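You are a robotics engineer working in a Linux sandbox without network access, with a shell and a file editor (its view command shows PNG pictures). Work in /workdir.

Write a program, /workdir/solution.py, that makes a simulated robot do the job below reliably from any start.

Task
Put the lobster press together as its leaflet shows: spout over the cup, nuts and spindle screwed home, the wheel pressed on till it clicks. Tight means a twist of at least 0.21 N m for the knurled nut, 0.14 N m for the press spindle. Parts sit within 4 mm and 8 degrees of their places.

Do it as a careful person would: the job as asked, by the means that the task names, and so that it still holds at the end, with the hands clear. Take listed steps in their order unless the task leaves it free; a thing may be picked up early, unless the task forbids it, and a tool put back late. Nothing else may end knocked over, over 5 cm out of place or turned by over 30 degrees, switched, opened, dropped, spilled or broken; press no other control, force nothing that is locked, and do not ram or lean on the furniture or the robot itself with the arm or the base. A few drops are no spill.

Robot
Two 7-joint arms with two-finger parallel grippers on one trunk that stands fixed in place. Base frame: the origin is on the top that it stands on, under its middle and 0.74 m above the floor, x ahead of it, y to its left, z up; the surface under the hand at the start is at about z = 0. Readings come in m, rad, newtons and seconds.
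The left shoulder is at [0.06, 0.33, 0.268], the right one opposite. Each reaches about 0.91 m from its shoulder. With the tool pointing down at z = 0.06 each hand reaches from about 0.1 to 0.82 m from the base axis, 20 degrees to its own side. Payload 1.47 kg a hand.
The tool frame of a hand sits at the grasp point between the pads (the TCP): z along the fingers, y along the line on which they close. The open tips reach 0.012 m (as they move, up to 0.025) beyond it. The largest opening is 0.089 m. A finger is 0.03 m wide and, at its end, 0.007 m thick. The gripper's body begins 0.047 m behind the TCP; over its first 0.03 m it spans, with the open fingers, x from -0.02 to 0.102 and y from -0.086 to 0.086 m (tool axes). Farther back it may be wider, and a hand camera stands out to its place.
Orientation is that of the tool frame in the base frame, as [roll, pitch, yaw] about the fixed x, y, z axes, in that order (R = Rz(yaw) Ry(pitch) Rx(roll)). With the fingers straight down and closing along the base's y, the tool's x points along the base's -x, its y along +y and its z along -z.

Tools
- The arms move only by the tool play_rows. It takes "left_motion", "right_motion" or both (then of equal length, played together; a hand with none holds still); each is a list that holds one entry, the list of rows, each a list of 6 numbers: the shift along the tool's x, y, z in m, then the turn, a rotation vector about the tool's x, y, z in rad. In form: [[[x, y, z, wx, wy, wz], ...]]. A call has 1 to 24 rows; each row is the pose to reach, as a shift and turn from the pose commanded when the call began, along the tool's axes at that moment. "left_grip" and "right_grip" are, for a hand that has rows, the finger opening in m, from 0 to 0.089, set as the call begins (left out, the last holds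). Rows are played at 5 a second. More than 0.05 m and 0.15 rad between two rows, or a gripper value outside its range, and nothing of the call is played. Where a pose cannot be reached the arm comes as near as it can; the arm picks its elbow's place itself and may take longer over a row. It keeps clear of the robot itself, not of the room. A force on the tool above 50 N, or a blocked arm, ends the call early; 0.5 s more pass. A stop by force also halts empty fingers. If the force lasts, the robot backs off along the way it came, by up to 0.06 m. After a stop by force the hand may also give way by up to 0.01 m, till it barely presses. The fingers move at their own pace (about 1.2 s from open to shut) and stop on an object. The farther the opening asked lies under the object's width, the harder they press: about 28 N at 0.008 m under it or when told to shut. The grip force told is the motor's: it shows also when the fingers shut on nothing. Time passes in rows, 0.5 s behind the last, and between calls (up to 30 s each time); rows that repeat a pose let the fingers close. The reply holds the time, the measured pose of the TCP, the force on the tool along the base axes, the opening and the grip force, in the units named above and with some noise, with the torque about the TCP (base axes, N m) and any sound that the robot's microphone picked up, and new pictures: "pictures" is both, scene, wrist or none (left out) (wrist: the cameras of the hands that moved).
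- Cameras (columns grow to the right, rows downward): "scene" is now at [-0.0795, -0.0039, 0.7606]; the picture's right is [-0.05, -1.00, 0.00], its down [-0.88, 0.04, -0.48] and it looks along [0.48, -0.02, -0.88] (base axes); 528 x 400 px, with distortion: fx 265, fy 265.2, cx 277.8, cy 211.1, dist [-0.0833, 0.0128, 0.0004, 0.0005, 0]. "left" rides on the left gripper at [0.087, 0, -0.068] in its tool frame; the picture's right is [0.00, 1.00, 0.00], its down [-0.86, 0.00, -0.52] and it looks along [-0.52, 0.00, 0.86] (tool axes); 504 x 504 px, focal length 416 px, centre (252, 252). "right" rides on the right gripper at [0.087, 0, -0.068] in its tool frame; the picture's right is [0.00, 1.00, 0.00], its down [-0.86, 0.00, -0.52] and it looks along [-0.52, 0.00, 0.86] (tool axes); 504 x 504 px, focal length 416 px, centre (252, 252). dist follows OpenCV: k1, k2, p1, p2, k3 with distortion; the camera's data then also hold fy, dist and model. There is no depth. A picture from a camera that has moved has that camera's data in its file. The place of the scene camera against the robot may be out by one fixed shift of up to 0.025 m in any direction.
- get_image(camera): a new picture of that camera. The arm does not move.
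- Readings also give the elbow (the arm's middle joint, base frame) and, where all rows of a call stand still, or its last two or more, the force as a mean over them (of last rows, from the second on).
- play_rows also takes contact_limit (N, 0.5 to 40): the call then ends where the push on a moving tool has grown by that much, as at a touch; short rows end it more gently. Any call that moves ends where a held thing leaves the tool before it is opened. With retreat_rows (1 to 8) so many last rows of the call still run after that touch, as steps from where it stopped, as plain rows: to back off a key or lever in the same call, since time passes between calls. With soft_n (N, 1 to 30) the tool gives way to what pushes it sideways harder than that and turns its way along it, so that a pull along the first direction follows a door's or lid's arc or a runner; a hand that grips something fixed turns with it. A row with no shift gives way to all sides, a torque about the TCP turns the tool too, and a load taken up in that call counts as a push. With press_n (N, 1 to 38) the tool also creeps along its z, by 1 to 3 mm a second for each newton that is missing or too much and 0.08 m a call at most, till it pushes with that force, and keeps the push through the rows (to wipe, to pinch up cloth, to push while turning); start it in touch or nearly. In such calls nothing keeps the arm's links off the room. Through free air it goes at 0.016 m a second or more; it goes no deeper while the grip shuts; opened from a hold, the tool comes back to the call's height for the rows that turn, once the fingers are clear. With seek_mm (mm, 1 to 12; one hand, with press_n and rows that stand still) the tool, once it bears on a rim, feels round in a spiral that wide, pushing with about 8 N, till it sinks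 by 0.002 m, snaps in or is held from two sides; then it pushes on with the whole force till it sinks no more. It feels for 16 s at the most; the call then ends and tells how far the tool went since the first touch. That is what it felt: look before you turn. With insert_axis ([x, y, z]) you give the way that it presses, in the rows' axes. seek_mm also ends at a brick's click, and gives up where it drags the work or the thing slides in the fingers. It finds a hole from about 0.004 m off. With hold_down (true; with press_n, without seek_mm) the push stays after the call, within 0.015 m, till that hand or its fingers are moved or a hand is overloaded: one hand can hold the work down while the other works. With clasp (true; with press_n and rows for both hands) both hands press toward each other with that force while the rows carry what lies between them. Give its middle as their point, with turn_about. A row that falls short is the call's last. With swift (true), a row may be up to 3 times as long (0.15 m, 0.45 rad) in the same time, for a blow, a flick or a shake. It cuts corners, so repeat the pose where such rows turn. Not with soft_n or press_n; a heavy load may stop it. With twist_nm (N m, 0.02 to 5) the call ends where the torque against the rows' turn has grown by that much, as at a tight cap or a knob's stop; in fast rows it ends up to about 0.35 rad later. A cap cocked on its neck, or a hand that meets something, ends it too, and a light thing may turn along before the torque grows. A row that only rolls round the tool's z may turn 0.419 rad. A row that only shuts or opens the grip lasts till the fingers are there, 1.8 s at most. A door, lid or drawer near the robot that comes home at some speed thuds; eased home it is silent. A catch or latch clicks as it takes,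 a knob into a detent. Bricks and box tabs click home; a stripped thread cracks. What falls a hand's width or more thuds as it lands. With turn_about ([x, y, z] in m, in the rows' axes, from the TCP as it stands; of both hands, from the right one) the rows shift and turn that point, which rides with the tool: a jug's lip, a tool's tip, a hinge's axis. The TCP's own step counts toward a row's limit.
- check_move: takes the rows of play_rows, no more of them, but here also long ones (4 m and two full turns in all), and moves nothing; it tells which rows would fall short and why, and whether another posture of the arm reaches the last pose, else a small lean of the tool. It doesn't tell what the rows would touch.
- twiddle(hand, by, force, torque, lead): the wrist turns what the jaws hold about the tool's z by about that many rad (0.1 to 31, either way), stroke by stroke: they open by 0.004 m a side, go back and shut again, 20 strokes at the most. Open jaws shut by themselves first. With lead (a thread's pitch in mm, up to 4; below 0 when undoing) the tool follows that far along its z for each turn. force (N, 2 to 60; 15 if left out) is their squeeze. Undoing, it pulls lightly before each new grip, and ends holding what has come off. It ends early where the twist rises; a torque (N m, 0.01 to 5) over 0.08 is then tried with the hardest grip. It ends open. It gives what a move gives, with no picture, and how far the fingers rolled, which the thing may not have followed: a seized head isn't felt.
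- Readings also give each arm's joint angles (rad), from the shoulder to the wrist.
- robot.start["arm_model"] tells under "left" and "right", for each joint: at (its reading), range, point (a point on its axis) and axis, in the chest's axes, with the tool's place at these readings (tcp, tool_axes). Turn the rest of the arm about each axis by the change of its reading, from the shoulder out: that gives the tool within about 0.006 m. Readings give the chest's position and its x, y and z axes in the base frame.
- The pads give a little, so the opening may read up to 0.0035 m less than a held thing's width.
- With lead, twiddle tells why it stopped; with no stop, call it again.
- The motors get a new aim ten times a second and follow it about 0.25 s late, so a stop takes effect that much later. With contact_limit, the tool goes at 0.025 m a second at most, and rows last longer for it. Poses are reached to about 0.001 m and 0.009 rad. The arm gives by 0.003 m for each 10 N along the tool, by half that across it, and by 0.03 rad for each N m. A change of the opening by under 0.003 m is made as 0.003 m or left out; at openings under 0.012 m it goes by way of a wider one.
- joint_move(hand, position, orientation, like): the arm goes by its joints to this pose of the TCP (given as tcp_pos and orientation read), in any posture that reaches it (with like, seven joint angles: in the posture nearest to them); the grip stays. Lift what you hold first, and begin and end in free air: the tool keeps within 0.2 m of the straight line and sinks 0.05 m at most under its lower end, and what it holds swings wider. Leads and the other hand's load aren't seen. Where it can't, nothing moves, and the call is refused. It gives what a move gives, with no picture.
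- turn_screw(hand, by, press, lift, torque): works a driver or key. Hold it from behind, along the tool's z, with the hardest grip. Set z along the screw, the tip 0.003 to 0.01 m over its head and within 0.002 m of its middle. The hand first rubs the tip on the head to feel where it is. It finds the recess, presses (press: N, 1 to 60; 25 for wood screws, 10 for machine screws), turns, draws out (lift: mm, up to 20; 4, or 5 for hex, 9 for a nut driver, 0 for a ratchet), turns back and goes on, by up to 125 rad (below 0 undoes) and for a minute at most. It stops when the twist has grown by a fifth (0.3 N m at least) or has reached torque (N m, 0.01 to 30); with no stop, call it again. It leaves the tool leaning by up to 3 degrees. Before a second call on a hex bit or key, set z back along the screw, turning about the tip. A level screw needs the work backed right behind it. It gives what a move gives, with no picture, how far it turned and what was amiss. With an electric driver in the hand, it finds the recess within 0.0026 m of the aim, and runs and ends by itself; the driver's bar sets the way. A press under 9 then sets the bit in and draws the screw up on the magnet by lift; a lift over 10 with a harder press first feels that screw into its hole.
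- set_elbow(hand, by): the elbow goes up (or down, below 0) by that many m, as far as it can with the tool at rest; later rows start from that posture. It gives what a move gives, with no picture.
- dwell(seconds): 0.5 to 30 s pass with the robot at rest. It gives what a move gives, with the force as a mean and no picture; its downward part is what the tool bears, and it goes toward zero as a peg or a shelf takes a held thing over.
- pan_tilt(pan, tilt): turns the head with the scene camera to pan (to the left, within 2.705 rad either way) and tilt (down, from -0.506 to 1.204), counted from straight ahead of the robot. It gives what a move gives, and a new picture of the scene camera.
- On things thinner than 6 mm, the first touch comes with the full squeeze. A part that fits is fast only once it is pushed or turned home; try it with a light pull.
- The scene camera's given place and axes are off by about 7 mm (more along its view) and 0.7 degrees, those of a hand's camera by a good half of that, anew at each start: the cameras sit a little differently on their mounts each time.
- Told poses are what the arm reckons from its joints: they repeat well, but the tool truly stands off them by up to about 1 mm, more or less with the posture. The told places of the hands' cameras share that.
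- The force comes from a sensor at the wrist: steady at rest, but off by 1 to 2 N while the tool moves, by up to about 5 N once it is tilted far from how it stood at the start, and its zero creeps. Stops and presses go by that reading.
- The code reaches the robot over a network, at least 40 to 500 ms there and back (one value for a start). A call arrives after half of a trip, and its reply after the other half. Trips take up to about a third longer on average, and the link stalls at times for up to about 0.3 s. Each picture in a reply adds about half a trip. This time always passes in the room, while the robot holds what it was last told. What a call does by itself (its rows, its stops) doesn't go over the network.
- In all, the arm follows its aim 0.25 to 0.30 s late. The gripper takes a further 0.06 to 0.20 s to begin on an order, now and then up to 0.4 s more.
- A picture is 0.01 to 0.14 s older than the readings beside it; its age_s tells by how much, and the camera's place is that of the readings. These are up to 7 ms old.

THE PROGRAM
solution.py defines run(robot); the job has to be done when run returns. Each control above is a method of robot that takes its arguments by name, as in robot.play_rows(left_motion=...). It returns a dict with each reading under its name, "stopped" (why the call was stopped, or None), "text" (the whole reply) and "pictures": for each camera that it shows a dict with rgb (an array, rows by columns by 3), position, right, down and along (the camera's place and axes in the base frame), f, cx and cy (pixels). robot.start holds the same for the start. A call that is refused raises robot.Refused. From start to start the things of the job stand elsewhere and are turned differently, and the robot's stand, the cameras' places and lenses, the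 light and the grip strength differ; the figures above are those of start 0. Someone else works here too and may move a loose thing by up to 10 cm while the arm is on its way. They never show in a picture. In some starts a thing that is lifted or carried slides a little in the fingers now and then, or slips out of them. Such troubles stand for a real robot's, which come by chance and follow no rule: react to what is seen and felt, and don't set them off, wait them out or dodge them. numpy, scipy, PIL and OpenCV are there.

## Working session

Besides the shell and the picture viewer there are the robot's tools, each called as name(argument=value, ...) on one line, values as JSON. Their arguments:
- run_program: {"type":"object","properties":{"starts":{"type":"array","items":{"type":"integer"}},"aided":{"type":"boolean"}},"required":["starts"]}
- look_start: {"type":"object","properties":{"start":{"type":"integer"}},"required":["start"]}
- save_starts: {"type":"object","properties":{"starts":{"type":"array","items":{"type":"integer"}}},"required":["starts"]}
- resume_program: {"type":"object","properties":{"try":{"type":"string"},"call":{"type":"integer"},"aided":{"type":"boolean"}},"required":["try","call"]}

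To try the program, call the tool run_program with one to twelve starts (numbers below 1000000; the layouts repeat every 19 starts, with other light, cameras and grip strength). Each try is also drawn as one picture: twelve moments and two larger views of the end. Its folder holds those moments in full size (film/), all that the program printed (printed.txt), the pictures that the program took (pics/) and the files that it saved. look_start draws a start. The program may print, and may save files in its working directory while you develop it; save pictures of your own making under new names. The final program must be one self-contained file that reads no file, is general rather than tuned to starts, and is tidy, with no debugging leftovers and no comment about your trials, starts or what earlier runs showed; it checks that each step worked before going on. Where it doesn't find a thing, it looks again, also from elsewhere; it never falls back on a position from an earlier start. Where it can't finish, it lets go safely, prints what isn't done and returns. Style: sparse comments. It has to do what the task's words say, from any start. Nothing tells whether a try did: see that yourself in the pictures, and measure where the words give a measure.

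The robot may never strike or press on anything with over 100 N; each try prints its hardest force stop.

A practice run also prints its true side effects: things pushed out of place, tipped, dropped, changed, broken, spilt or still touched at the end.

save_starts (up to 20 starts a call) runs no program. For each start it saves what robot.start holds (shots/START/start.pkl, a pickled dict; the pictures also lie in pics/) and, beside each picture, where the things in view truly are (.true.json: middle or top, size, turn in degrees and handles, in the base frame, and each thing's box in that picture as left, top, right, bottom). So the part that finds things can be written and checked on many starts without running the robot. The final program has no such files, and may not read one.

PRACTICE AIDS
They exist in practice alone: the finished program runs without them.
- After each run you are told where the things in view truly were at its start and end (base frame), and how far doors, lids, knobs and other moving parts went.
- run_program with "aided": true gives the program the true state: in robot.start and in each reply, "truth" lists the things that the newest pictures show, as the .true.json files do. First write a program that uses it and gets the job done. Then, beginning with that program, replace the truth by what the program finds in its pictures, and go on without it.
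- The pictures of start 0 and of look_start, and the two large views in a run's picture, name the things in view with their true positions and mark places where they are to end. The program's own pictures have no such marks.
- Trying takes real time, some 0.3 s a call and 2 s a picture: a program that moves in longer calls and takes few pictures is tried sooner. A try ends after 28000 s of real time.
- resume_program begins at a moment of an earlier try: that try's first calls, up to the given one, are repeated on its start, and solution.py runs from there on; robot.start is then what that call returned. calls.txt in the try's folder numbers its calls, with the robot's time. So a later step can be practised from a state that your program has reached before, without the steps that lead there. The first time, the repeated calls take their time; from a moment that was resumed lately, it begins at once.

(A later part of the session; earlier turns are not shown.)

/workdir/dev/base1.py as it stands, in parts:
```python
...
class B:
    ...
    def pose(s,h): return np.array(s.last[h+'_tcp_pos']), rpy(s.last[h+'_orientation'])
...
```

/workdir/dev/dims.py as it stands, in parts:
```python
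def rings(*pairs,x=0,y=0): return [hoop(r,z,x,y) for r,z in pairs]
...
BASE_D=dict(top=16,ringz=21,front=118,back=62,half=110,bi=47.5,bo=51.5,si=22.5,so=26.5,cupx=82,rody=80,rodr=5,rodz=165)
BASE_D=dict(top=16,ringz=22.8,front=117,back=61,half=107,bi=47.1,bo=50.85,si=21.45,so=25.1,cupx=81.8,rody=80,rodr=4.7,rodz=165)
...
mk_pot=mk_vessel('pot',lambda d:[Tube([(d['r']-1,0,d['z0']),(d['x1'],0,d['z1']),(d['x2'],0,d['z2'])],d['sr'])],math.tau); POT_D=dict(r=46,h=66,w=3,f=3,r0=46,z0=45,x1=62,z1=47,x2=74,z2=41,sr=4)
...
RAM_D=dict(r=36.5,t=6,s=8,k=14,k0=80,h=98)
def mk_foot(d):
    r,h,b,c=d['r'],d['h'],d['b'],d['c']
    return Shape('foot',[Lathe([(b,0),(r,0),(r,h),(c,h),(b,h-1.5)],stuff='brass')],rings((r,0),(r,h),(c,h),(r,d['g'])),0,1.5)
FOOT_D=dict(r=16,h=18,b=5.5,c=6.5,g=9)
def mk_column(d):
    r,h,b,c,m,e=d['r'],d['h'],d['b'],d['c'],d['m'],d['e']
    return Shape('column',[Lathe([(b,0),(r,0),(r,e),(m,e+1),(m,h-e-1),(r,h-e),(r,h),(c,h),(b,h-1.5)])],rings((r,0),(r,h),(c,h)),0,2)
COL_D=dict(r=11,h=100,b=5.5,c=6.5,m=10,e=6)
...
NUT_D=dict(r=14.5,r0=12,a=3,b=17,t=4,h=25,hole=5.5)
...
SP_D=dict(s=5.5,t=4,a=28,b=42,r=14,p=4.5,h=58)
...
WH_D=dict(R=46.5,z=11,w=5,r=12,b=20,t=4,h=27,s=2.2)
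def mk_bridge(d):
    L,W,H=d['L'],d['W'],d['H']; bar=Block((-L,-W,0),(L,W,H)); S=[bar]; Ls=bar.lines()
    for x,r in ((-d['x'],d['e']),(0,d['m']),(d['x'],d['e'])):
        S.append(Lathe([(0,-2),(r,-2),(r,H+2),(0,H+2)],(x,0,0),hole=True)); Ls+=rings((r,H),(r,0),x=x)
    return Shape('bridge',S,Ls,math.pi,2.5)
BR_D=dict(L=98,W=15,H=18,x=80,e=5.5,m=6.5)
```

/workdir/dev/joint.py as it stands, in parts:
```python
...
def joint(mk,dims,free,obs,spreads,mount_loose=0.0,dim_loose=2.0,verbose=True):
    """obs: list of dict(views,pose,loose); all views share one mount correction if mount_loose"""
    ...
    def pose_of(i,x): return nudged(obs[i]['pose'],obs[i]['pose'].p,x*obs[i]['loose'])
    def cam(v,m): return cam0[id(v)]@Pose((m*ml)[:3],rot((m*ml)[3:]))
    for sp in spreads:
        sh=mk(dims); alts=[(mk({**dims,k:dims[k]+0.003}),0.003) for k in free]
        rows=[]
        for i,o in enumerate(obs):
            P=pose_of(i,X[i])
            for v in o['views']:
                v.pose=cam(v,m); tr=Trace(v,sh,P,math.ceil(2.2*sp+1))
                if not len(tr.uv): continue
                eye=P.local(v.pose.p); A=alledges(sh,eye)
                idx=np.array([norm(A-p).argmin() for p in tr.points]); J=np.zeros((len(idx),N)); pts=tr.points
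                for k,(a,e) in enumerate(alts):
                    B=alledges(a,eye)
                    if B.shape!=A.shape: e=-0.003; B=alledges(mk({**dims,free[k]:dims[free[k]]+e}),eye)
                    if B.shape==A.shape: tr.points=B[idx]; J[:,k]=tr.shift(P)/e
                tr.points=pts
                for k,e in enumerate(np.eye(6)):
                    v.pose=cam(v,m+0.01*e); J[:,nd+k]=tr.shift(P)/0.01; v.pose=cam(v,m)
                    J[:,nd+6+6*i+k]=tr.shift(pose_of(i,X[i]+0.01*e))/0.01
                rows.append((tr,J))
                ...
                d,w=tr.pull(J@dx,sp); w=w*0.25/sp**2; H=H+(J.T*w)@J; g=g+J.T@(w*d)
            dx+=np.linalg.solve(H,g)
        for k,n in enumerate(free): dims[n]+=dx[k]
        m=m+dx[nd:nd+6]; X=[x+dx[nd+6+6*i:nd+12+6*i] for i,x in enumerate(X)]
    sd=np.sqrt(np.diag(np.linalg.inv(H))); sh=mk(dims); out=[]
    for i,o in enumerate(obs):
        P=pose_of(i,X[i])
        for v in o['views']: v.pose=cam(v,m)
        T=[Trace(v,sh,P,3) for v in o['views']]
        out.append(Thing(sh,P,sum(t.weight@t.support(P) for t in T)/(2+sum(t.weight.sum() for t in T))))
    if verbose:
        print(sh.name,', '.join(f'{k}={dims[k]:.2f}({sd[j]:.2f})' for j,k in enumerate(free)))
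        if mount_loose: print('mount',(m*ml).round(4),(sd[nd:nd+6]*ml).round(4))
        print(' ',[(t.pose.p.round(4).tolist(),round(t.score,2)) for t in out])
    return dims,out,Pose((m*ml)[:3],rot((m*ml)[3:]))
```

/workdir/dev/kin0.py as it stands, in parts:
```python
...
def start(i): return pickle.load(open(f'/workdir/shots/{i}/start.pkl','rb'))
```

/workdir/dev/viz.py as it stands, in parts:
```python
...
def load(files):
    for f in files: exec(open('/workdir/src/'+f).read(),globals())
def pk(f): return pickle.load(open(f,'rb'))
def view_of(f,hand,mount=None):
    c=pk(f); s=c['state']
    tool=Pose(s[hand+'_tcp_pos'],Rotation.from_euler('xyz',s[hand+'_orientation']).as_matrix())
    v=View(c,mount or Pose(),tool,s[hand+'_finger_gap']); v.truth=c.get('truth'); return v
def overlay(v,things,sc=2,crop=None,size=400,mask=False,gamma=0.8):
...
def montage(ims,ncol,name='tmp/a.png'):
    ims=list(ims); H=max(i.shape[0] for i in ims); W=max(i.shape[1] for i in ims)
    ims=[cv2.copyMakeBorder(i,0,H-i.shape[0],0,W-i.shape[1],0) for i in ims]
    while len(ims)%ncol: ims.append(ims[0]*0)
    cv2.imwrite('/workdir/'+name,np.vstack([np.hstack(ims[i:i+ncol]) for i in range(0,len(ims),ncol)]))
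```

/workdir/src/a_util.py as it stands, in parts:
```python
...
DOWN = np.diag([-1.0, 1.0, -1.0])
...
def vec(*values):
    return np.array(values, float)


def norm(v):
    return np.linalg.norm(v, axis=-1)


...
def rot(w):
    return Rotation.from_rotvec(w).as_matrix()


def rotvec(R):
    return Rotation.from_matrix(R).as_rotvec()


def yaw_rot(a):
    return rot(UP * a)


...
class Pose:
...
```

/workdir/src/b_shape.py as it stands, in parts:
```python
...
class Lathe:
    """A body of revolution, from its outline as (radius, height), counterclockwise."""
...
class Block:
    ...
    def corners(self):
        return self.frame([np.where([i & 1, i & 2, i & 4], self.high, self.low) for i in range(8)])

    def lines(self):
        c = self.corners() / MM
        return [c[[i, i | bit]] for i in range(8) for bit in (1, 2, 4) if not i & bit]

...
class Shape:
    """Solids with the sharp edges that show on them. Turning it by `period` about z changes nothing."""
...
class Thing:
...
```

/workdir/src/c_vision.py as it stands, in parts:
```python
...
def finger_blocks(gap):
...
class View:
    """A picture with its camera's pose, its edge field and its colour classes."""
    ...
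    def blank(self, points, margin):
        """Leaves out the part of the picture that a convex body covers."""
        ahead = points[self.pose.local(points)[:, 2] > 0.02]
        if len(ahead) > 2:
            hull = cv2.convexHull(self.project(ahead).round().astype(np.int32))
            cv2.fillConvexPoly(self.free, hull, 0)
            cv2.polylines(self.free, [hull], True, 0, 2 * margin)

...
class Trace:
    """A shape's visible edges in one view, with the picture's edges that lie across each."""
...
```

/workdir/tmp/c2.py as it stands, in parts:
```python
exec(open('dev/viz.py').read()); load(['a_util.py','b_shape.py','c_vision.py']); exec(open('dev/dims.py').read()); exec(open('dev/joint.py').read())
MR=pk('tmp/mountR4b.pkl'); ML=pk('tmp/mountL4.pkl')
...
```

View /workdir/tmp/a.png

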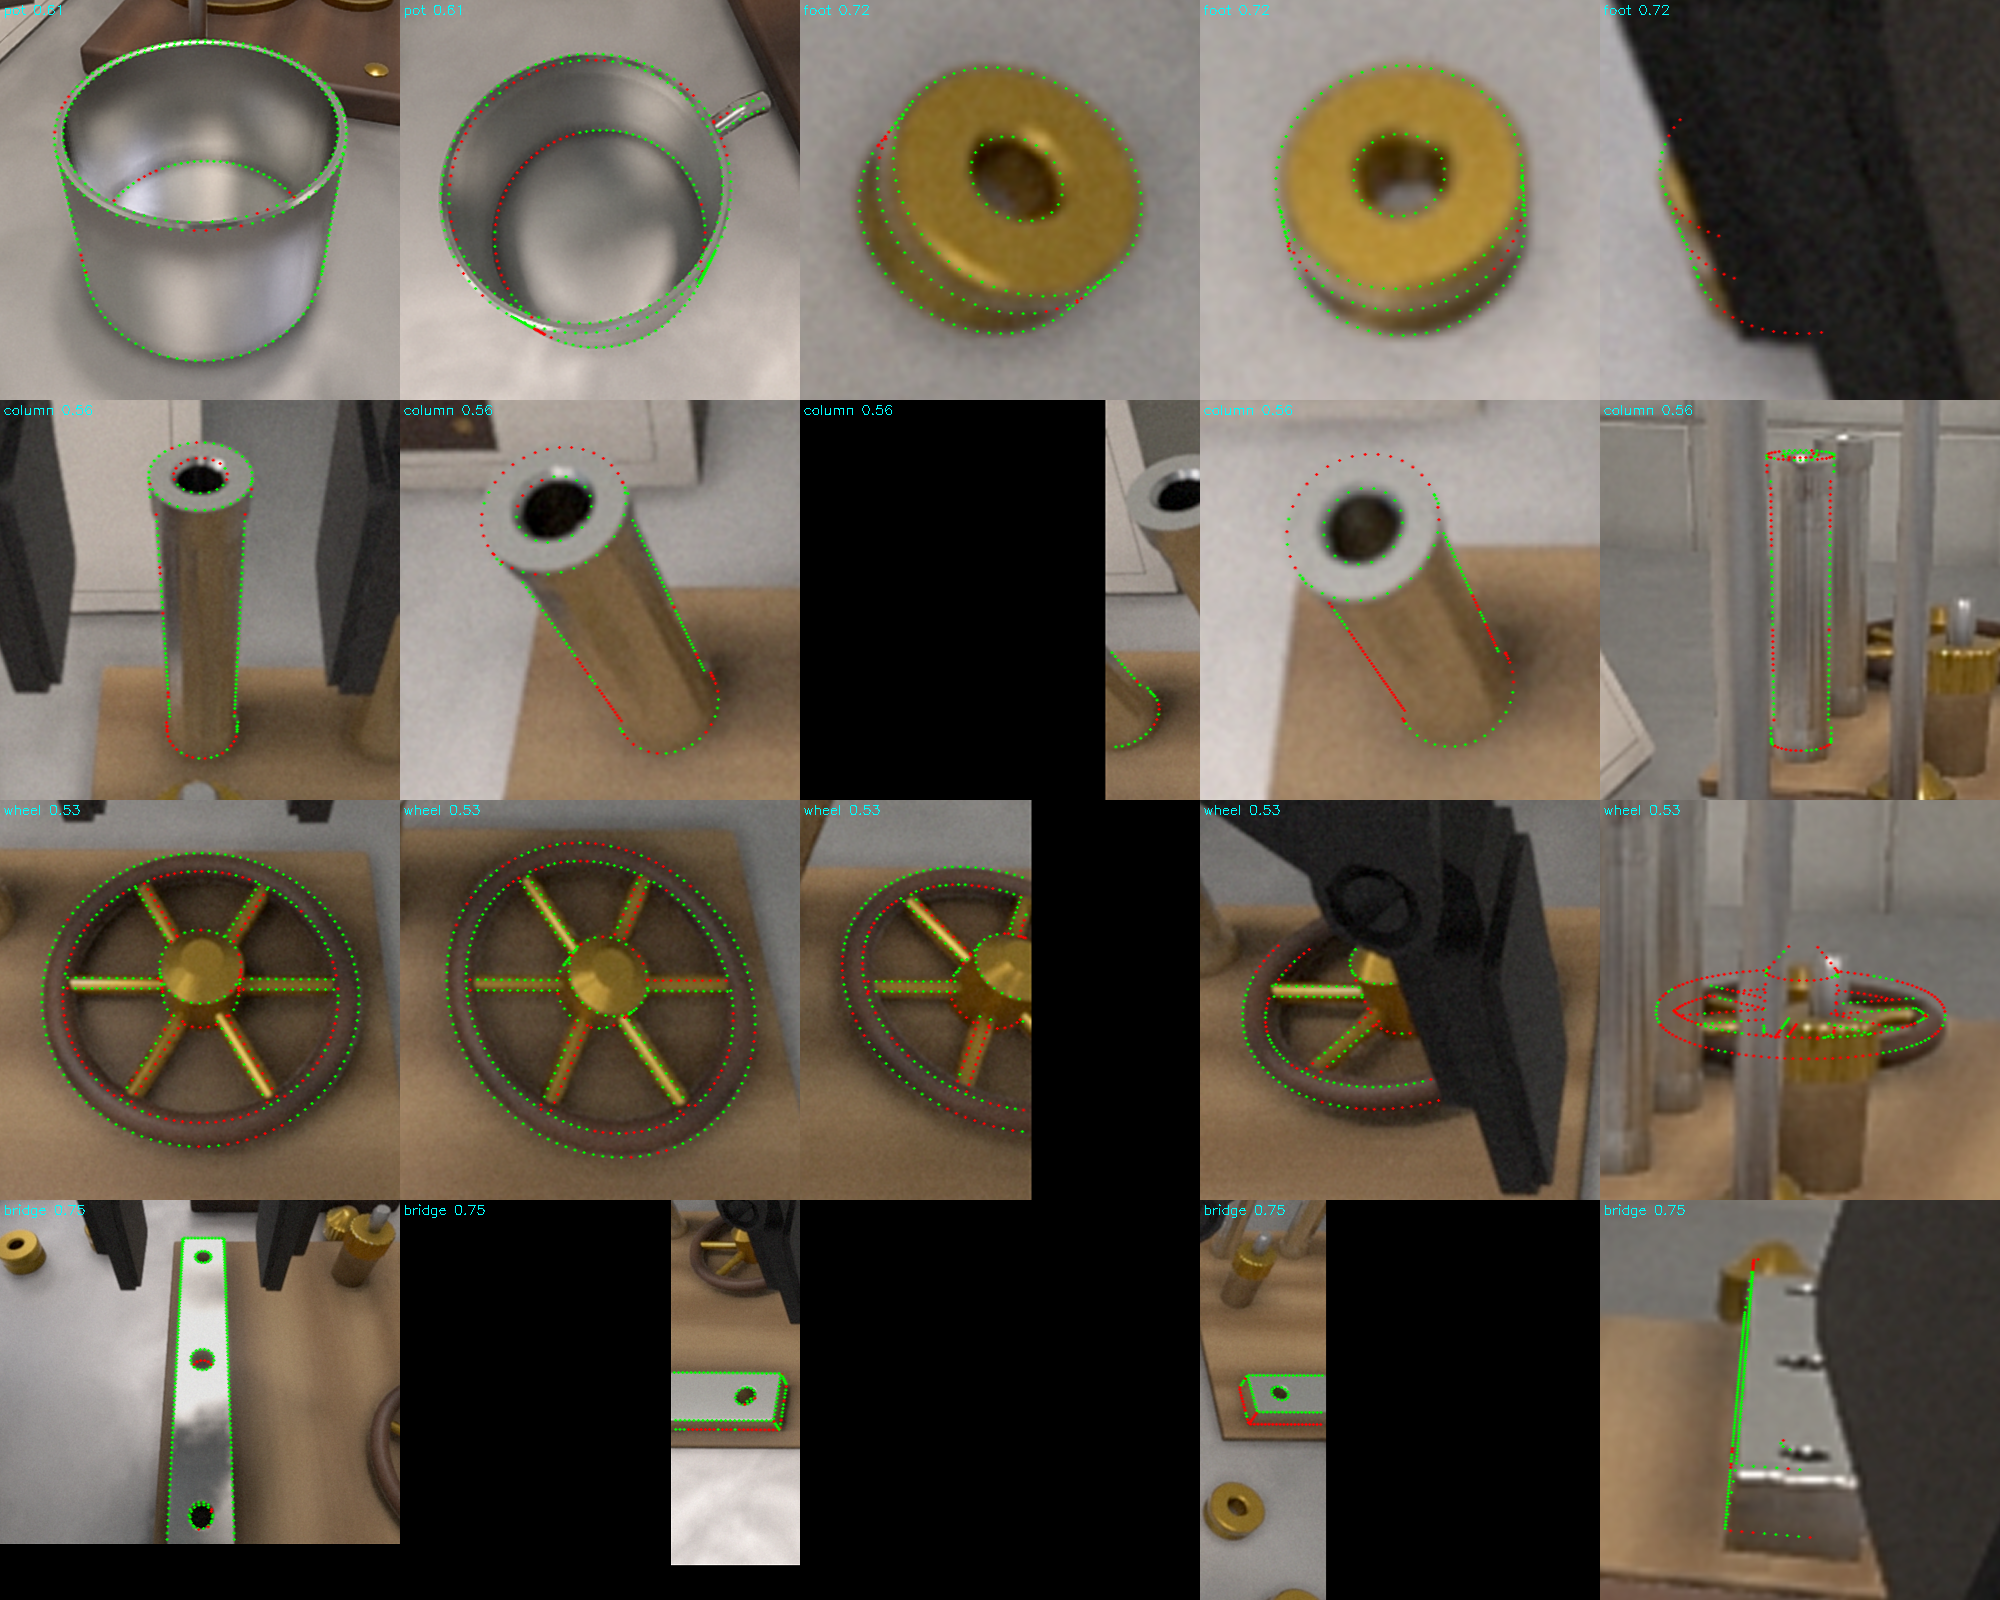

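```bash
cd /workdir && python - <<'E'
s=open('dev/joint.py').read()
s=s.replace("tr=Trace(v,sh,P,math.ceil(2.2*sp+1))","tr=Trace(v,o.get('shape',sh),P,math.ceil(2.2*sp+1))")
s=s.replace("for k,(a,e) in enumerate(alts):","for k,(a,e) in enumerate(alts if 'shape' not in o else []):")
s=s.replace("T=[Trace(v,sh,P,3) for v in o['views']]","T=[Trace(v,o.get('shape',sh),P,3) for v in o['views']]").replace("out.append(Thing(sh,P,","out.append(Thing(o.get('shape',sh),P,")
s=s.replace("round(t.score,2))","round(float(t.score),2))")
open('dev/joint.py','w').write(s)
E
cat > tmp/c3.py <<'E'
exec(open('dev/viz.py').read()); load(['a_util.py','b_shape.py','c_vision.py']); exec(open('dev/dims.py').read()); exec(open('dev/joint.py').read())
MR=pk('tmp/mountR4b.pkl')
names=['baseR0','baseR1','baseR2','baseR3','baseR4','nut_own','ram_top','foot_top','bridge_top','nut_top','spindle_top','column_top','wheel_top']
VV={n:view_of(f'runs/007_start4/{n}.pkl','right',MR) for n in names}
R=lambda *N:[VV[n] for n in N]
FL=vec(.002,.002,1e-5,1e-5,1e-5,.05)
B5=['baseR0','baseR1','baseR2','baseR3','baseR4']
obs=[dict(views=R(*B5,'nut_own','ram_top','foot_top','bridge_top','spindle_top','column_top'),pose=Pose([0.3851,-0.0462,0]),loose=vec(.003,.003,1e-5,1e-5,1e-5,.01)),
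 dict(shape=mk_foot(dict(FOOT_D,c=5.8,r=15.8)),views=R('ram_top','foot_top',*B5),pose=Pose([.2025,-.187,0]),loose=FL),
 dict(shape=mk_column(dict(COL_D,c=5.9,m=10.2,r=11.1)),views=R('spindle_top','column_top',*B5),pose=Pose([.4455,-.228,0.008]),loose=FL),
 dict(shape=mk_column(dict(COL_D,c=5.9,m=10.2,r=11.1)),views=R('wheel_top','column_top',*B5),pose=Pose([.4455,-.288,0.008]),loose=FL),
 dict(shape=mk_bridge(BR_D),views=R('bridge_top','nut_top','baseR2','baseR3','ram_top'),pose=Pose([.2795,-.308,0.008],yaw_rot(math.pi/2)),loose=FL),
 dict(shape=mk_pot(dict(POT_D,h=65.7,w=2.5,f=2)),views=R(*B5),pose=Pose([.3466,.1545,0],yaw_rot(-1.344)),loose=FL)]
D=dict(BASE_D)
d,th,M=joint(mk_base,D,[],[dict(o) for o in obs[1:]],[3,3,2,2,1.5,1.5],1,3)
for o,t in zip(obs[1:],th): o['pose']=t.pose
print(M.p); M1=MR@M
D=dict(BASE_D,top=18,ringz=25,rodz=167)
d,th,M=joint(mk_base,D,list(D),obs,[1.5,1.5,1.2,1.2,1,1,1,0.8,0.8,0.8],1,3)
M=M1@M; print(M.p,rotvec(M.R)); pickle.dump(M,open('tmp/mountR4c.pkl','wb'))
montage([overlay(VV[n],th,sc=1.3) for n in ['baseR0','baseR2','baseR3','ram_top','spindle_top','bridge_top']],3)
E
python tmp/c3.py
```

```text
base 
mount [ 0.0004  0.0018 -0.0036  0.0014 -0.002   0.0007] [0.0003 0.0004 0.0002 0.001  0.0009 0.0008]
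  [([0.2017, -0.1875, 0.0], 0.72), ([0.4446, -0.2285, 0.008], 0.55), ([0.4448, -0.2883, 0.008], 0.55), ([0.2788, -0.3081, 0.008], 0.8), ([0.3469, 0.155, -0.0], 0.62)]
[ 0.00041378  0.00182498 -0.00355298]
base top=20.33(0.13), ringz=25.25(0.14), front=117.68(0.07), back=59.11(0.09), half=105.76(0.05), bi=47.25(0.05), bo=51.08(0.05), si=21.40(0.07), so=25.19(0.06), cupx=82.12(0.08), rody=80.24(0.06), rodr=4.70(0.04), rodz=168.40(0.29)
mount [ 0.     -0.0001 -0.0002  0.0004  0.0006  0.001 ] [0.0001 0.0001 0.0001 0.0004 0.0003 0.0003]
  [([0.3851, -0.0462, 0.0], 0.74), ([0.2014, -0.1874, 0.0], 0.71), ([0.4444, -0.2283, 0.008], 0.54), ([0.4445, -0.2882, 0.008], 0.54), ([0.2786, -0.3081, 0.008], 0.77), ([0.3468, 0.1552, -0.0], 0.65)]
[-0.00171039  0.00027056 -0.00890872] [ 0.00487879 -0.00266501 -0.00512875]
```

View /workdir/tmp/a.png

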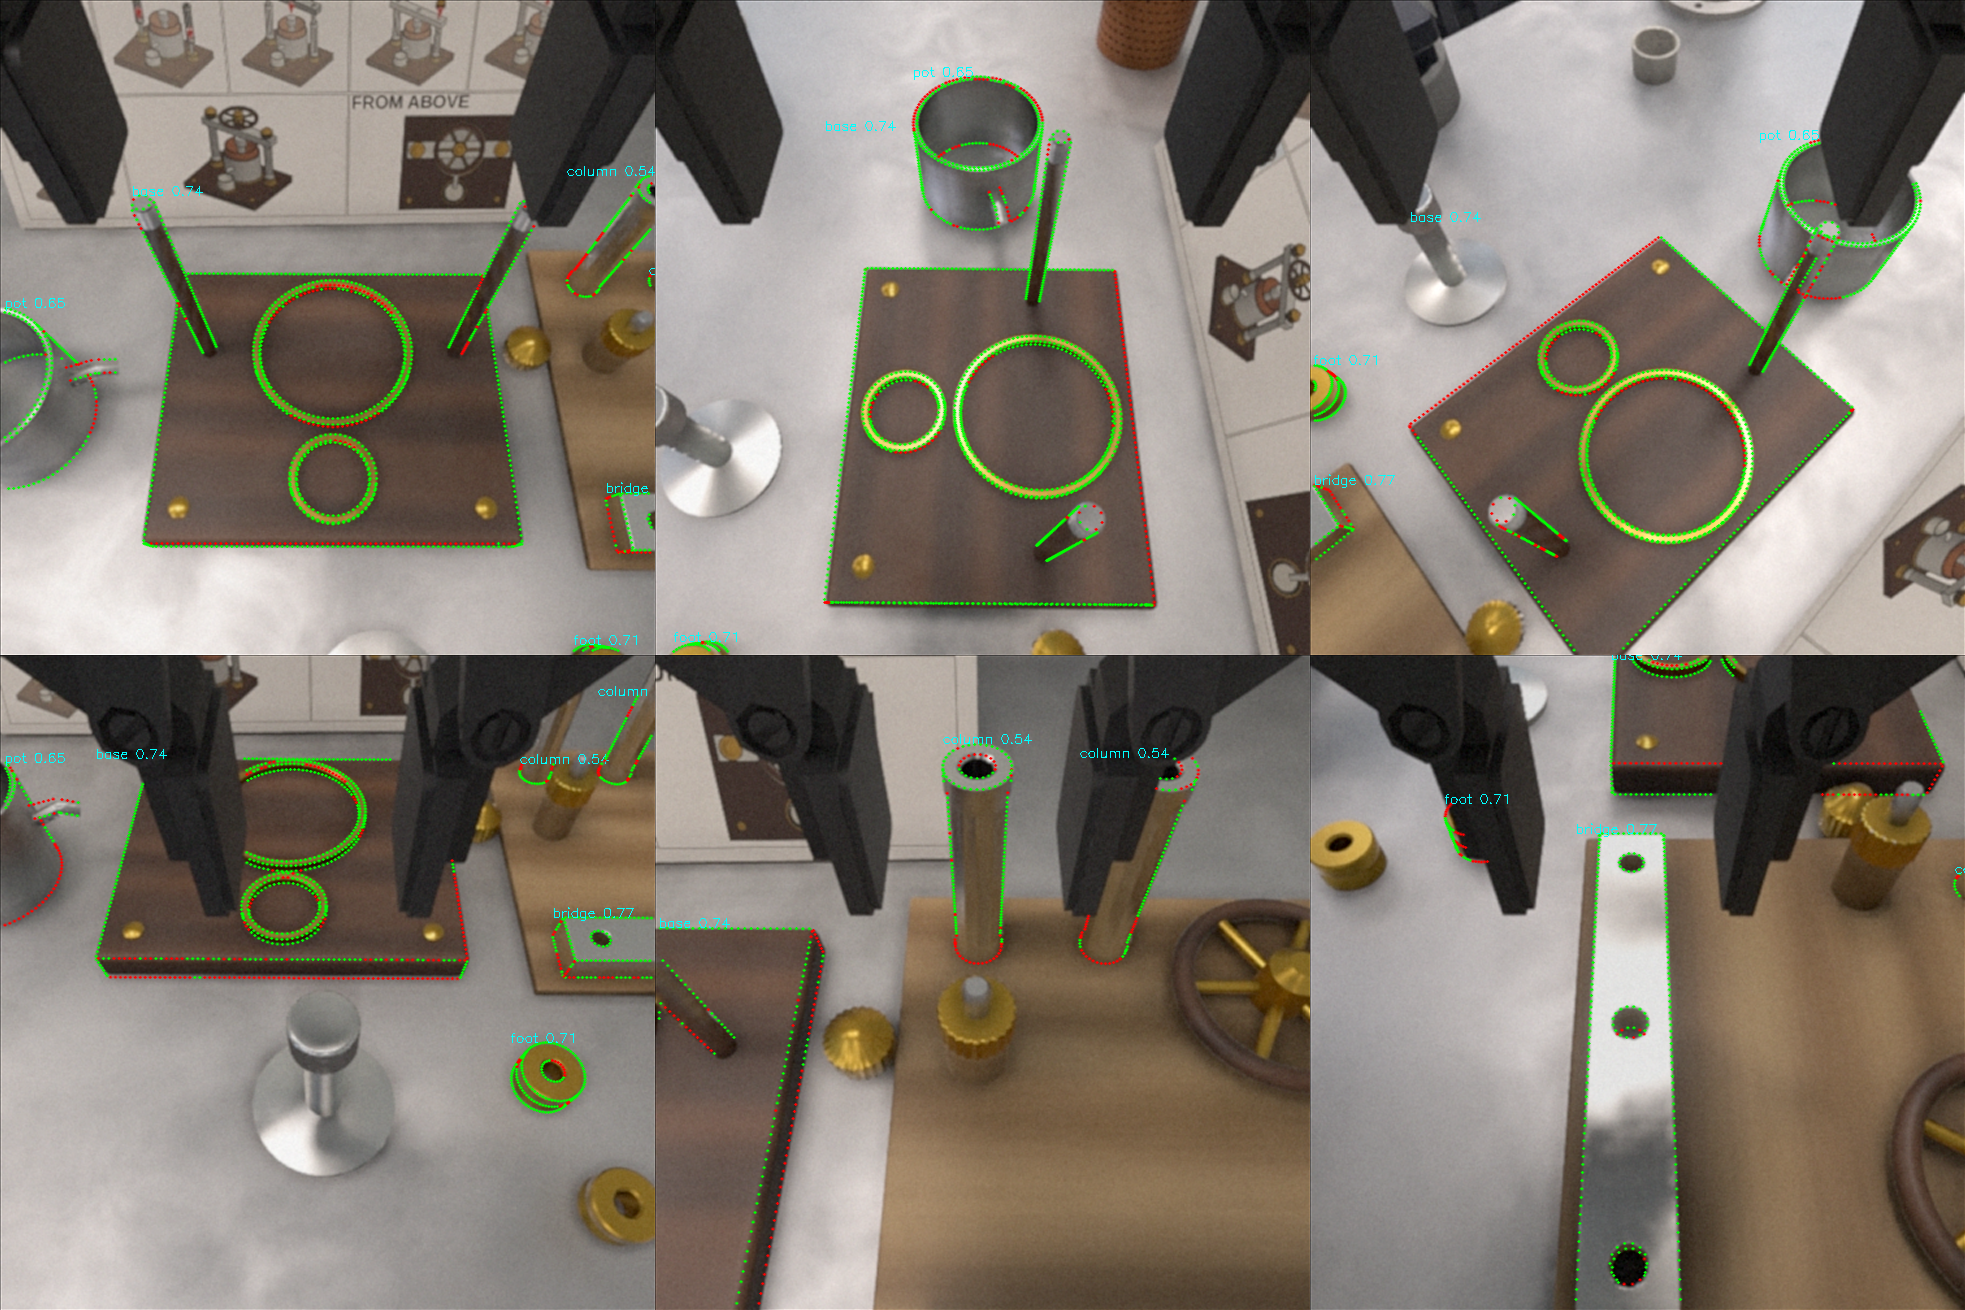

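```bash
cd /workdir && cat >> dev/dims.py <<'E'
BASE_D=dict(top=20,ringz=25,front=118,back=59.5,half=106,bi=47.2,bo=51,si=21.4,so=25.2,cupx=82,rody=80,rodr=4.7,rodz=168)
def mk_board(d):
    b=Block((-d['X'],-d['Y'],0),(d['X'],d['Y'],8),'wood')
    boss=Lathe([(6,8),(d['br'],8),(d['br'],38),(6,38)],(d['bx'],d['by'],0),'wood')
    return Shape('board',[b,boss],b.lines()+rings((d['br'],8),x=d['bx'],y=d['by']),math.tau,3)
BO_D=dict(X=110,Y=115,br=12,bx=22,by=80)
E
cat > tmp/c4.py <<'E'
exec(open('dev/viz.py').read()); load(['a_util.py','b_shape.py','c_vision.py']); exec(open('dev/dims.py').read()); exec(open('dev/joint.py').read())
MR=pk('tmp/mountR4c.pkl'); ML=pk('tmp/mountL4.pkl')
L=lambda *N:[view_of(f'runs/007_start4/{n}.pkl','left',ML) for n in N]
R=lambda *N:[view_of(f'runs/007_start4/{n}.pkl','right',MR) for n in N]
FL=vec(.002,.002,1e-5,1e-5,1e-5,.05)
V=L('pot0','pot1')
d,th,M=joint(mk_base,BASE_D,[],[dict(views=V,pose=Pose([0.3851,-0.0462,0]),loose=vec(.001,.001,.0005,1e-5,1e-5,1e-5)),
  dict(shape=mk_pot(dict(POT_D,h=65.7,w=2.5,f=2)),views=V,pose=Pose([.3466,.1545,0],yaw_rot(-1.344)),loose=FL)],[6,5,4,3,2,1.5,1.5,1.2,1.2,1,1,1,0.8,0.8],1,3)
ML=ML@M; pickle.dump(ML,open('tmp/mountL4c.pkl','wb'))
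ims=[]
def inhand(name,mk,D,free,z0):
    obs=[]
    for v in L(name+'_s',name+'_u')+R(name+'_own'):
        pass
    Vs=L(name+'_s',name+'_u')+R(name+'_own')
    for v,s in zip(Vs,['_s','_u','_own']):
        st=pk(f'runs/007_start4/{name}{s}.pkl')['state']
        tool=Pose(st['right_tcp_pos'],Rotation.from_euler('xyz',st['right_orientation']).as_matrix())
        if s!='_own':
            for b in finger_blocks(st['right_finger_gap'])[:1]+finger_blocks(st['right_finger_gap'])[4:5]:
                c=tool(b.corners())
                if norm(c.mean(0)-v.pose.p)<norm(tool.p+tool.axis*0.004-v.pose.p): v.blank(c,4)
        obs.append(dict(views=[v],pose=tool@Pose((0,0,z0),DOWN),loose=vec(.002,.002,.002,.01,.01,.01)))
    d,t,_=joint(mk,D,[],obs,[10,8,6,4,3,2],0,3,False)
    for o,x in zip(obs,t): o['pose']=x.pose
    d,t,_=joint(mk,D,free,obs,[4,3,3,2,2,1.5,1.5,1.2],0,1.5)
    ims.extend(overlay(v,[x],crop=x,size=480) for v,x in zip(Vs,t))
inhand('nut',mk_nut,NUT_D,['r0','a','b','t','hole'],0.0324)
inhand('spindle',mk_spindle,SP_D,['s','t','a','b','p'],0.0565-0.0085)
def do(mk,D,free,V,pose,loose=FL,show=4,sp=[1.5,1.5,1.2,1.2,1,1,1]):
    d,t,_=joint(mk,D,[],[dict(views=V,pose=pose,loose=loose)],[4,3,2,1.5],0,3,False)
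    d,t,_=joint(mk,D,free,[dict(views=V,pose=t[0].pose,loose=loose)],sp,0,1.5)
    ims.extend(overlay(v,t,crop=t[0],size=480) for v in V[:show])
do(mk_wheel,dict(WH_D,z=9,w=5,s=2.3,b=21,t=7),list(WH_D),R('wheel_top','column_top','spindle_top'),Pose([.4168,-.363,0.008],yaw_rot(math.pi/2)),show=2)
do(mk_board,BO_D,list(BO_D),R('column_top','spindle_top','nut_top','bridge_top','baseR2','spindle_own'),Pose([.365,-.308,0]),show=1)
do(mk_spindle,SP_D,['a','b','p','r'],R('spindle_top','column_top','bridge_top')+L('pot0'),Pose([.387,-.228,0.0085]),show=2)
do(mk_nut,NUT_D,['r0','b','t','r'],R('nut_top'),Pose([.2876,-.457,0.0]),show=1)
montage(ims,4)
E
python tmp/c4.py
```

```text
base 
mount [ 0.0003 -0.001  -0.0007 -0.0067 -0.0011 -0.0055] [0.0002 0.0002 0.0001 0.0009 0.0009 0.0009]
  [([0.3851, -0.0453, -0.0003], 0.68), ([0.3463, 0.155, 0.0], 0.77)]
nut r0=11.91(0.19), a=3.33(0.73), b=16.44(0.59), t=4.00(1.50), hole=6.40(0.21)
  [([0.3588, -0.1, 0.3269], 0.87), ([0.3569, -0.0718, 0.3402], 0.78), ([0.3592, -0.0998, 0.3271], 0.53)]
spindle s=5.88(0.11), t=4.20(0.23), a=28.69(0.35), b=42.60(0.31), p=4.79(0.14)
  [([0.3594, -0.0997, 0.312], 0.64), ([0.3583, -0.0608, 0.3304], 0.78), ([0.3601, -0.0993, 0.3119], 0.73)]
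wheel R=45.44(0.07), z=8.69(0.23), w=3.26(0.06), r=11.92(0.12), b=21.49(0.42), t=6.62(1.32), h=26.66(1.36), s=1.82(0.07)
  [([0.4165, -0.3632, 0.008], 0.58)]
board X=109.23(0.10), Y=114.37(0.07), br=12.49(0.17), bx=22.30(0.28), by=79.11(0.25)
  [([0.3643, -0.3079, -0.0], 0.69)]
spindle a=28.42(0.37), b=42.28(0.25), p=4.83(0.13), r=13.70(0.08)
  [([0.3869, -0.2281, 0.0085], 0.64)]
nut r0=12.00(1.50), b=16.99(1.41), t=4.00(1.50), r=14.43(0.18)
  [([0.2866, -0.4568, -0.0], 0.87)]
```

View /workdir/tmp/a.png

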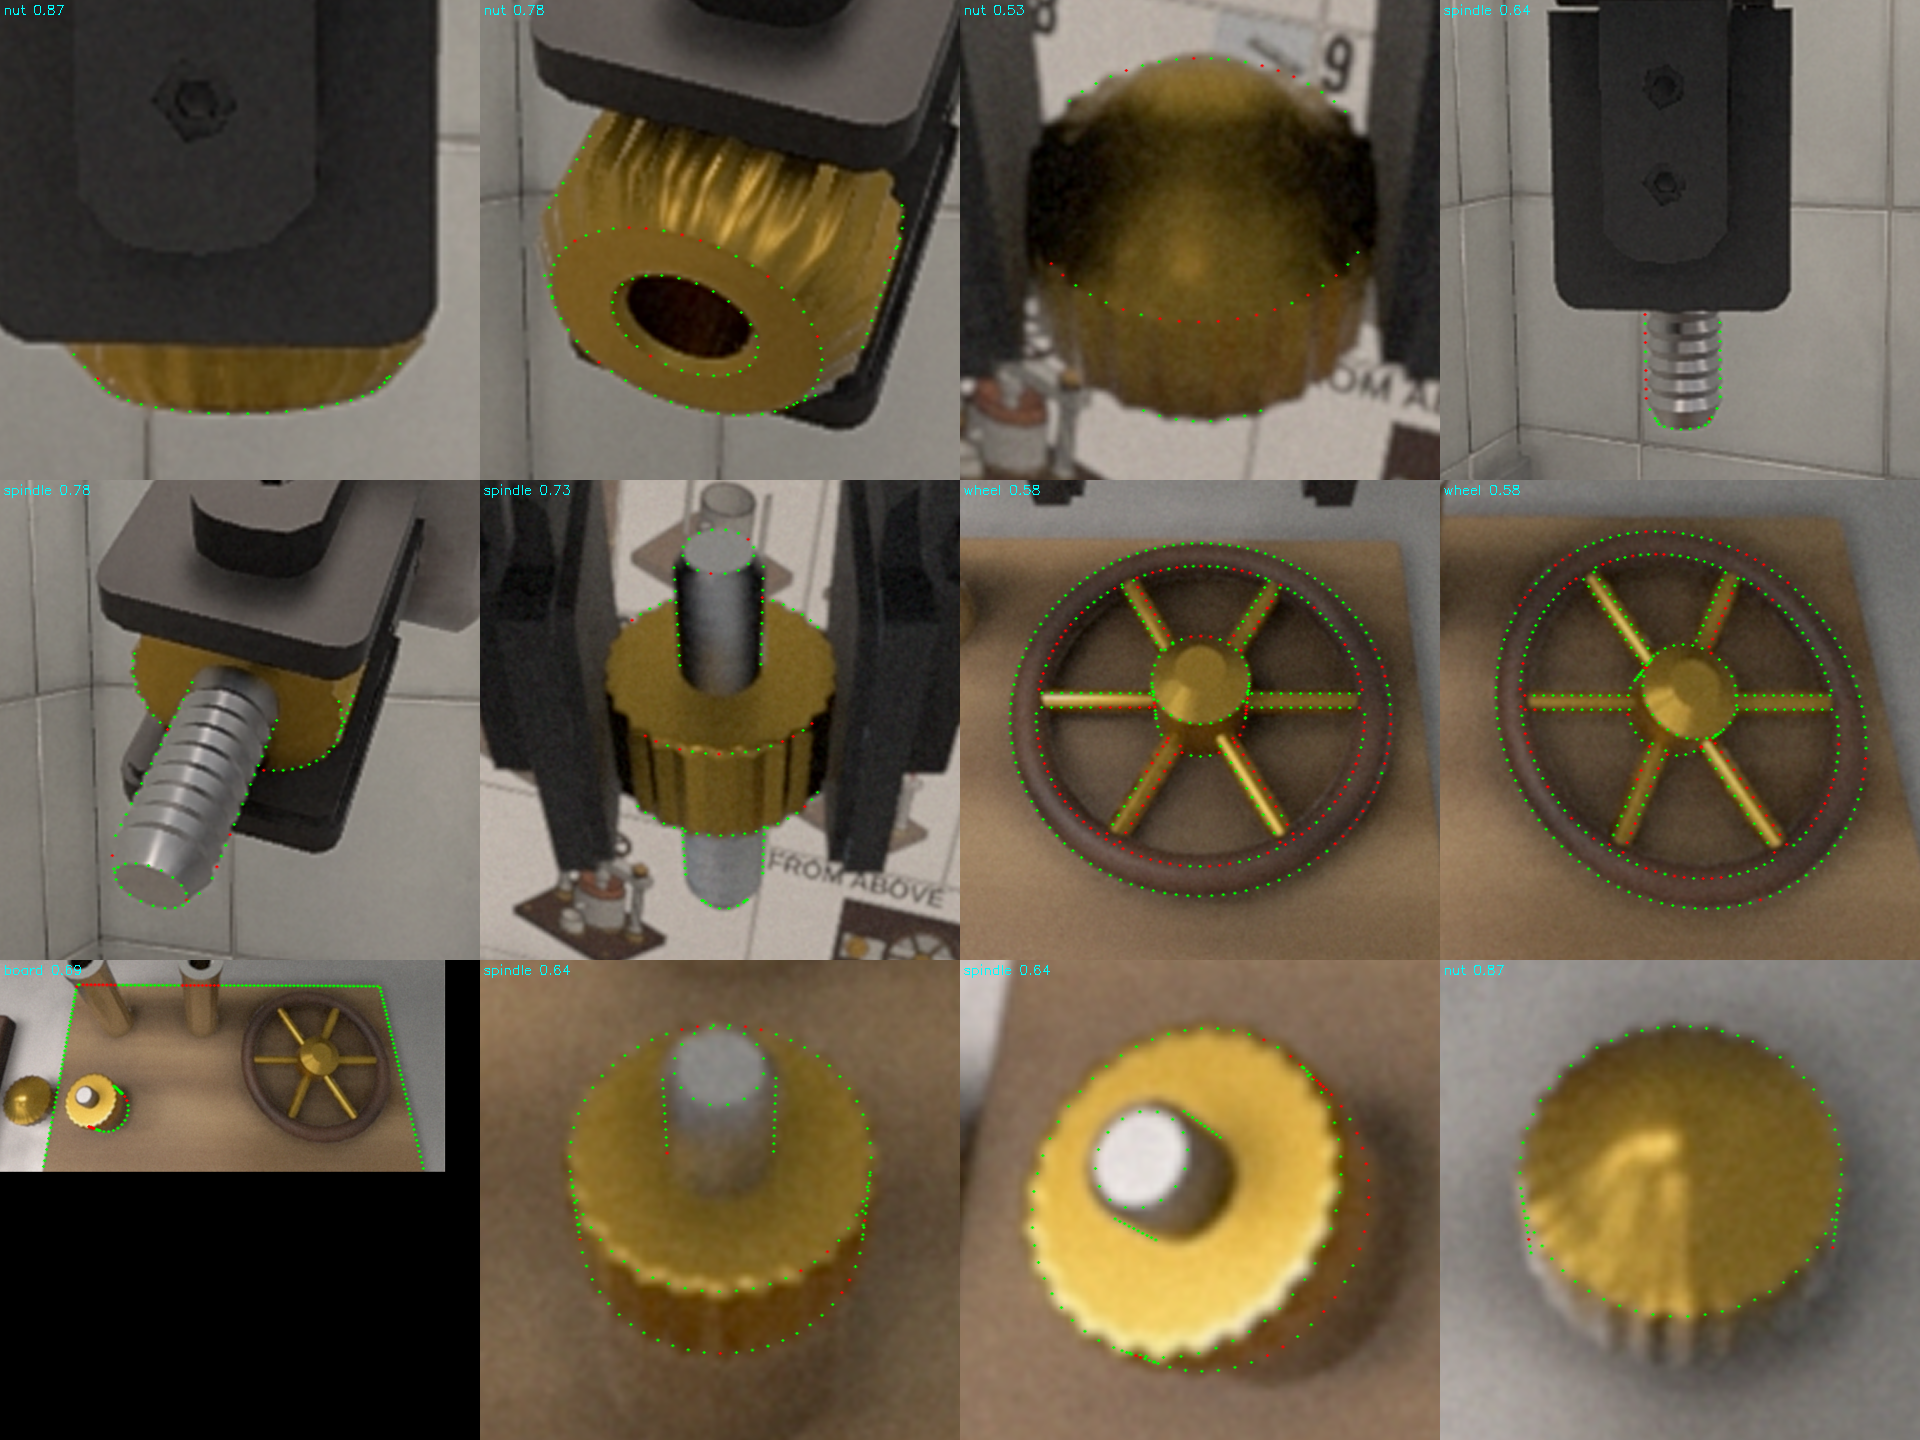

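```bash
cd /workdir && cat >> dev/dims.py <<'E'
def mk_leaf(d):
    a=math.atan2(d['dx'],d['h']); L=math.hypot(d['dx'],d['h'])
    sheet=Block((0,-d['w'],0),(1,d['w'],L),'paper',Pose(R=rot([0,a,0]))); flap=Block((0,-d['w'],0),(d['flap'],d['w'],1),'paper')
    return Shape('leaflet',[sheet,flap],[sheet.lines()[i] for i in (1,2,6,9)]+[flap.lines()[i] for i in (0,3,5)],math.tau,6)
LF_D=dict(w=210,h=265,dx=134,flap=193)
E
cat > tmp/c5.py <<'E'
exec(open('dev/viz.py').read()); load(['a_util.py','b_shape.py','c_vision.py']); exec(open('dev/dims.py').read()); exec(open('dev/joint.py').read())
MR=pk('tmp/mountR4c.pkl'); ML=pk('tmp/mountL4c.pkl')
L=lambda *N:[view_of(f'runs/007_start4/{n}.pkl','left',ML) for n in N]
R=lambda *N:[view_of(f'runs/007_start4/{n}.pkl','right',MR) for n in N]
FL=vec(.002,.002,1e-5,1e-5,1e-5,.05)
ims=[]
def do(mk,D,free,V,pose,loose=FL,show=4,sp=[1.5,1.5,1.2,1.2,1,1,1]):
    d,t,_=joint(mk,D,[],[dict(views=V,pose=pose,loose=loose)],[4,3,2,1.5],0,3,False)
    d,t,_=joint(mk,D,free,[dict(views=V,pose=t[0].pose,loose=loose)],sp,0,1.5)
    ims.extend(overlay(v,t,crop=t[0],size=400) for v in V[:show])
do(mk_wheel,dict(WH_D,R=44,z=8,w=5,s=2.3,b=21.5,t=7),['R','z','w','s'],R('wheel_top','column_top','spindle_top')+L('pot0'),Pose([.4168,-.363,0.008],yaw_rot(math.pi/2)),show=2,sp=[1,1,1,1])
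do(mk_cup,dict(CUP_D,r=21.2,r0=20.2,w=2.4,f=3),['r','w','f','r0'],L('cup4')+R('baseR3'),Pose([.118,.195,0]))
do(mk_ram,dict(RAM_D,t=5,s=8.5,k0=79),list(RAM_D),R('ram_top')+R('baseR1','baseR2','baseR3')+L('pot0'),Pose([.189,-.07,0]),show=1)
do(mk_pot,dict(POT_D,h=65.7,w=2.5,f=2,z0=45,x1=60,z1=47,x2=74,z2=42,sr=3.7),['r','h','f','z0','z1','z2','sr'],L('pot1','pot0')+R('baseR0','baseR1','baseR2','ram_top'),Pose([.3466,.1545,0],yaw_rot(-1.344)),show=3)
s=pk('shots/4/start.pkl'); sc=View(s['pictures']['scene'])
lf=Thing(mk_leaf(LF_D),Pose([0.596-0.0965,-0.016,0],yaw_rot(0.017)))
for v in L('pot0','basket2','basket3')+R('baseR2','spindle_top','nut_own')+[sc]: ims.append(cv2.resize(overlay(v,[lf],sc=1),(400,400)))
montage(ims,5)
E
python tmp/c5.py
```

```text
wheel R=44.01(0.07), z=8.44(0.20), w=4.64(0.06), s=1.85(0.07)
  [([0.4165, -0.3633, 0.008], 0.55)]
cup r=21.28(0.09), w=2.38(0.12), f=4.46(0.86), r0=20.06(0.16)
  [([0.1173, 0.1966, -0.0], 0.77)]
ram r=36.46(0.09), t=6.43(0.28), s=8.79(0.18), k=13.88(0.13), k0=79.44(0.62), h=98.46(0.49)
  [([0.1883, -0.0703, 0.0], 0.71)]
pot r=46.03(0.05), h=65.55(0.09), f=3.26(0.29), z0=43.77(0.91), z1=46.91(0.84), z2=41.85(1.02), sr=2.29(0.19)
  [([0.3464, 0.155, -0.0], 0.71)]
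```

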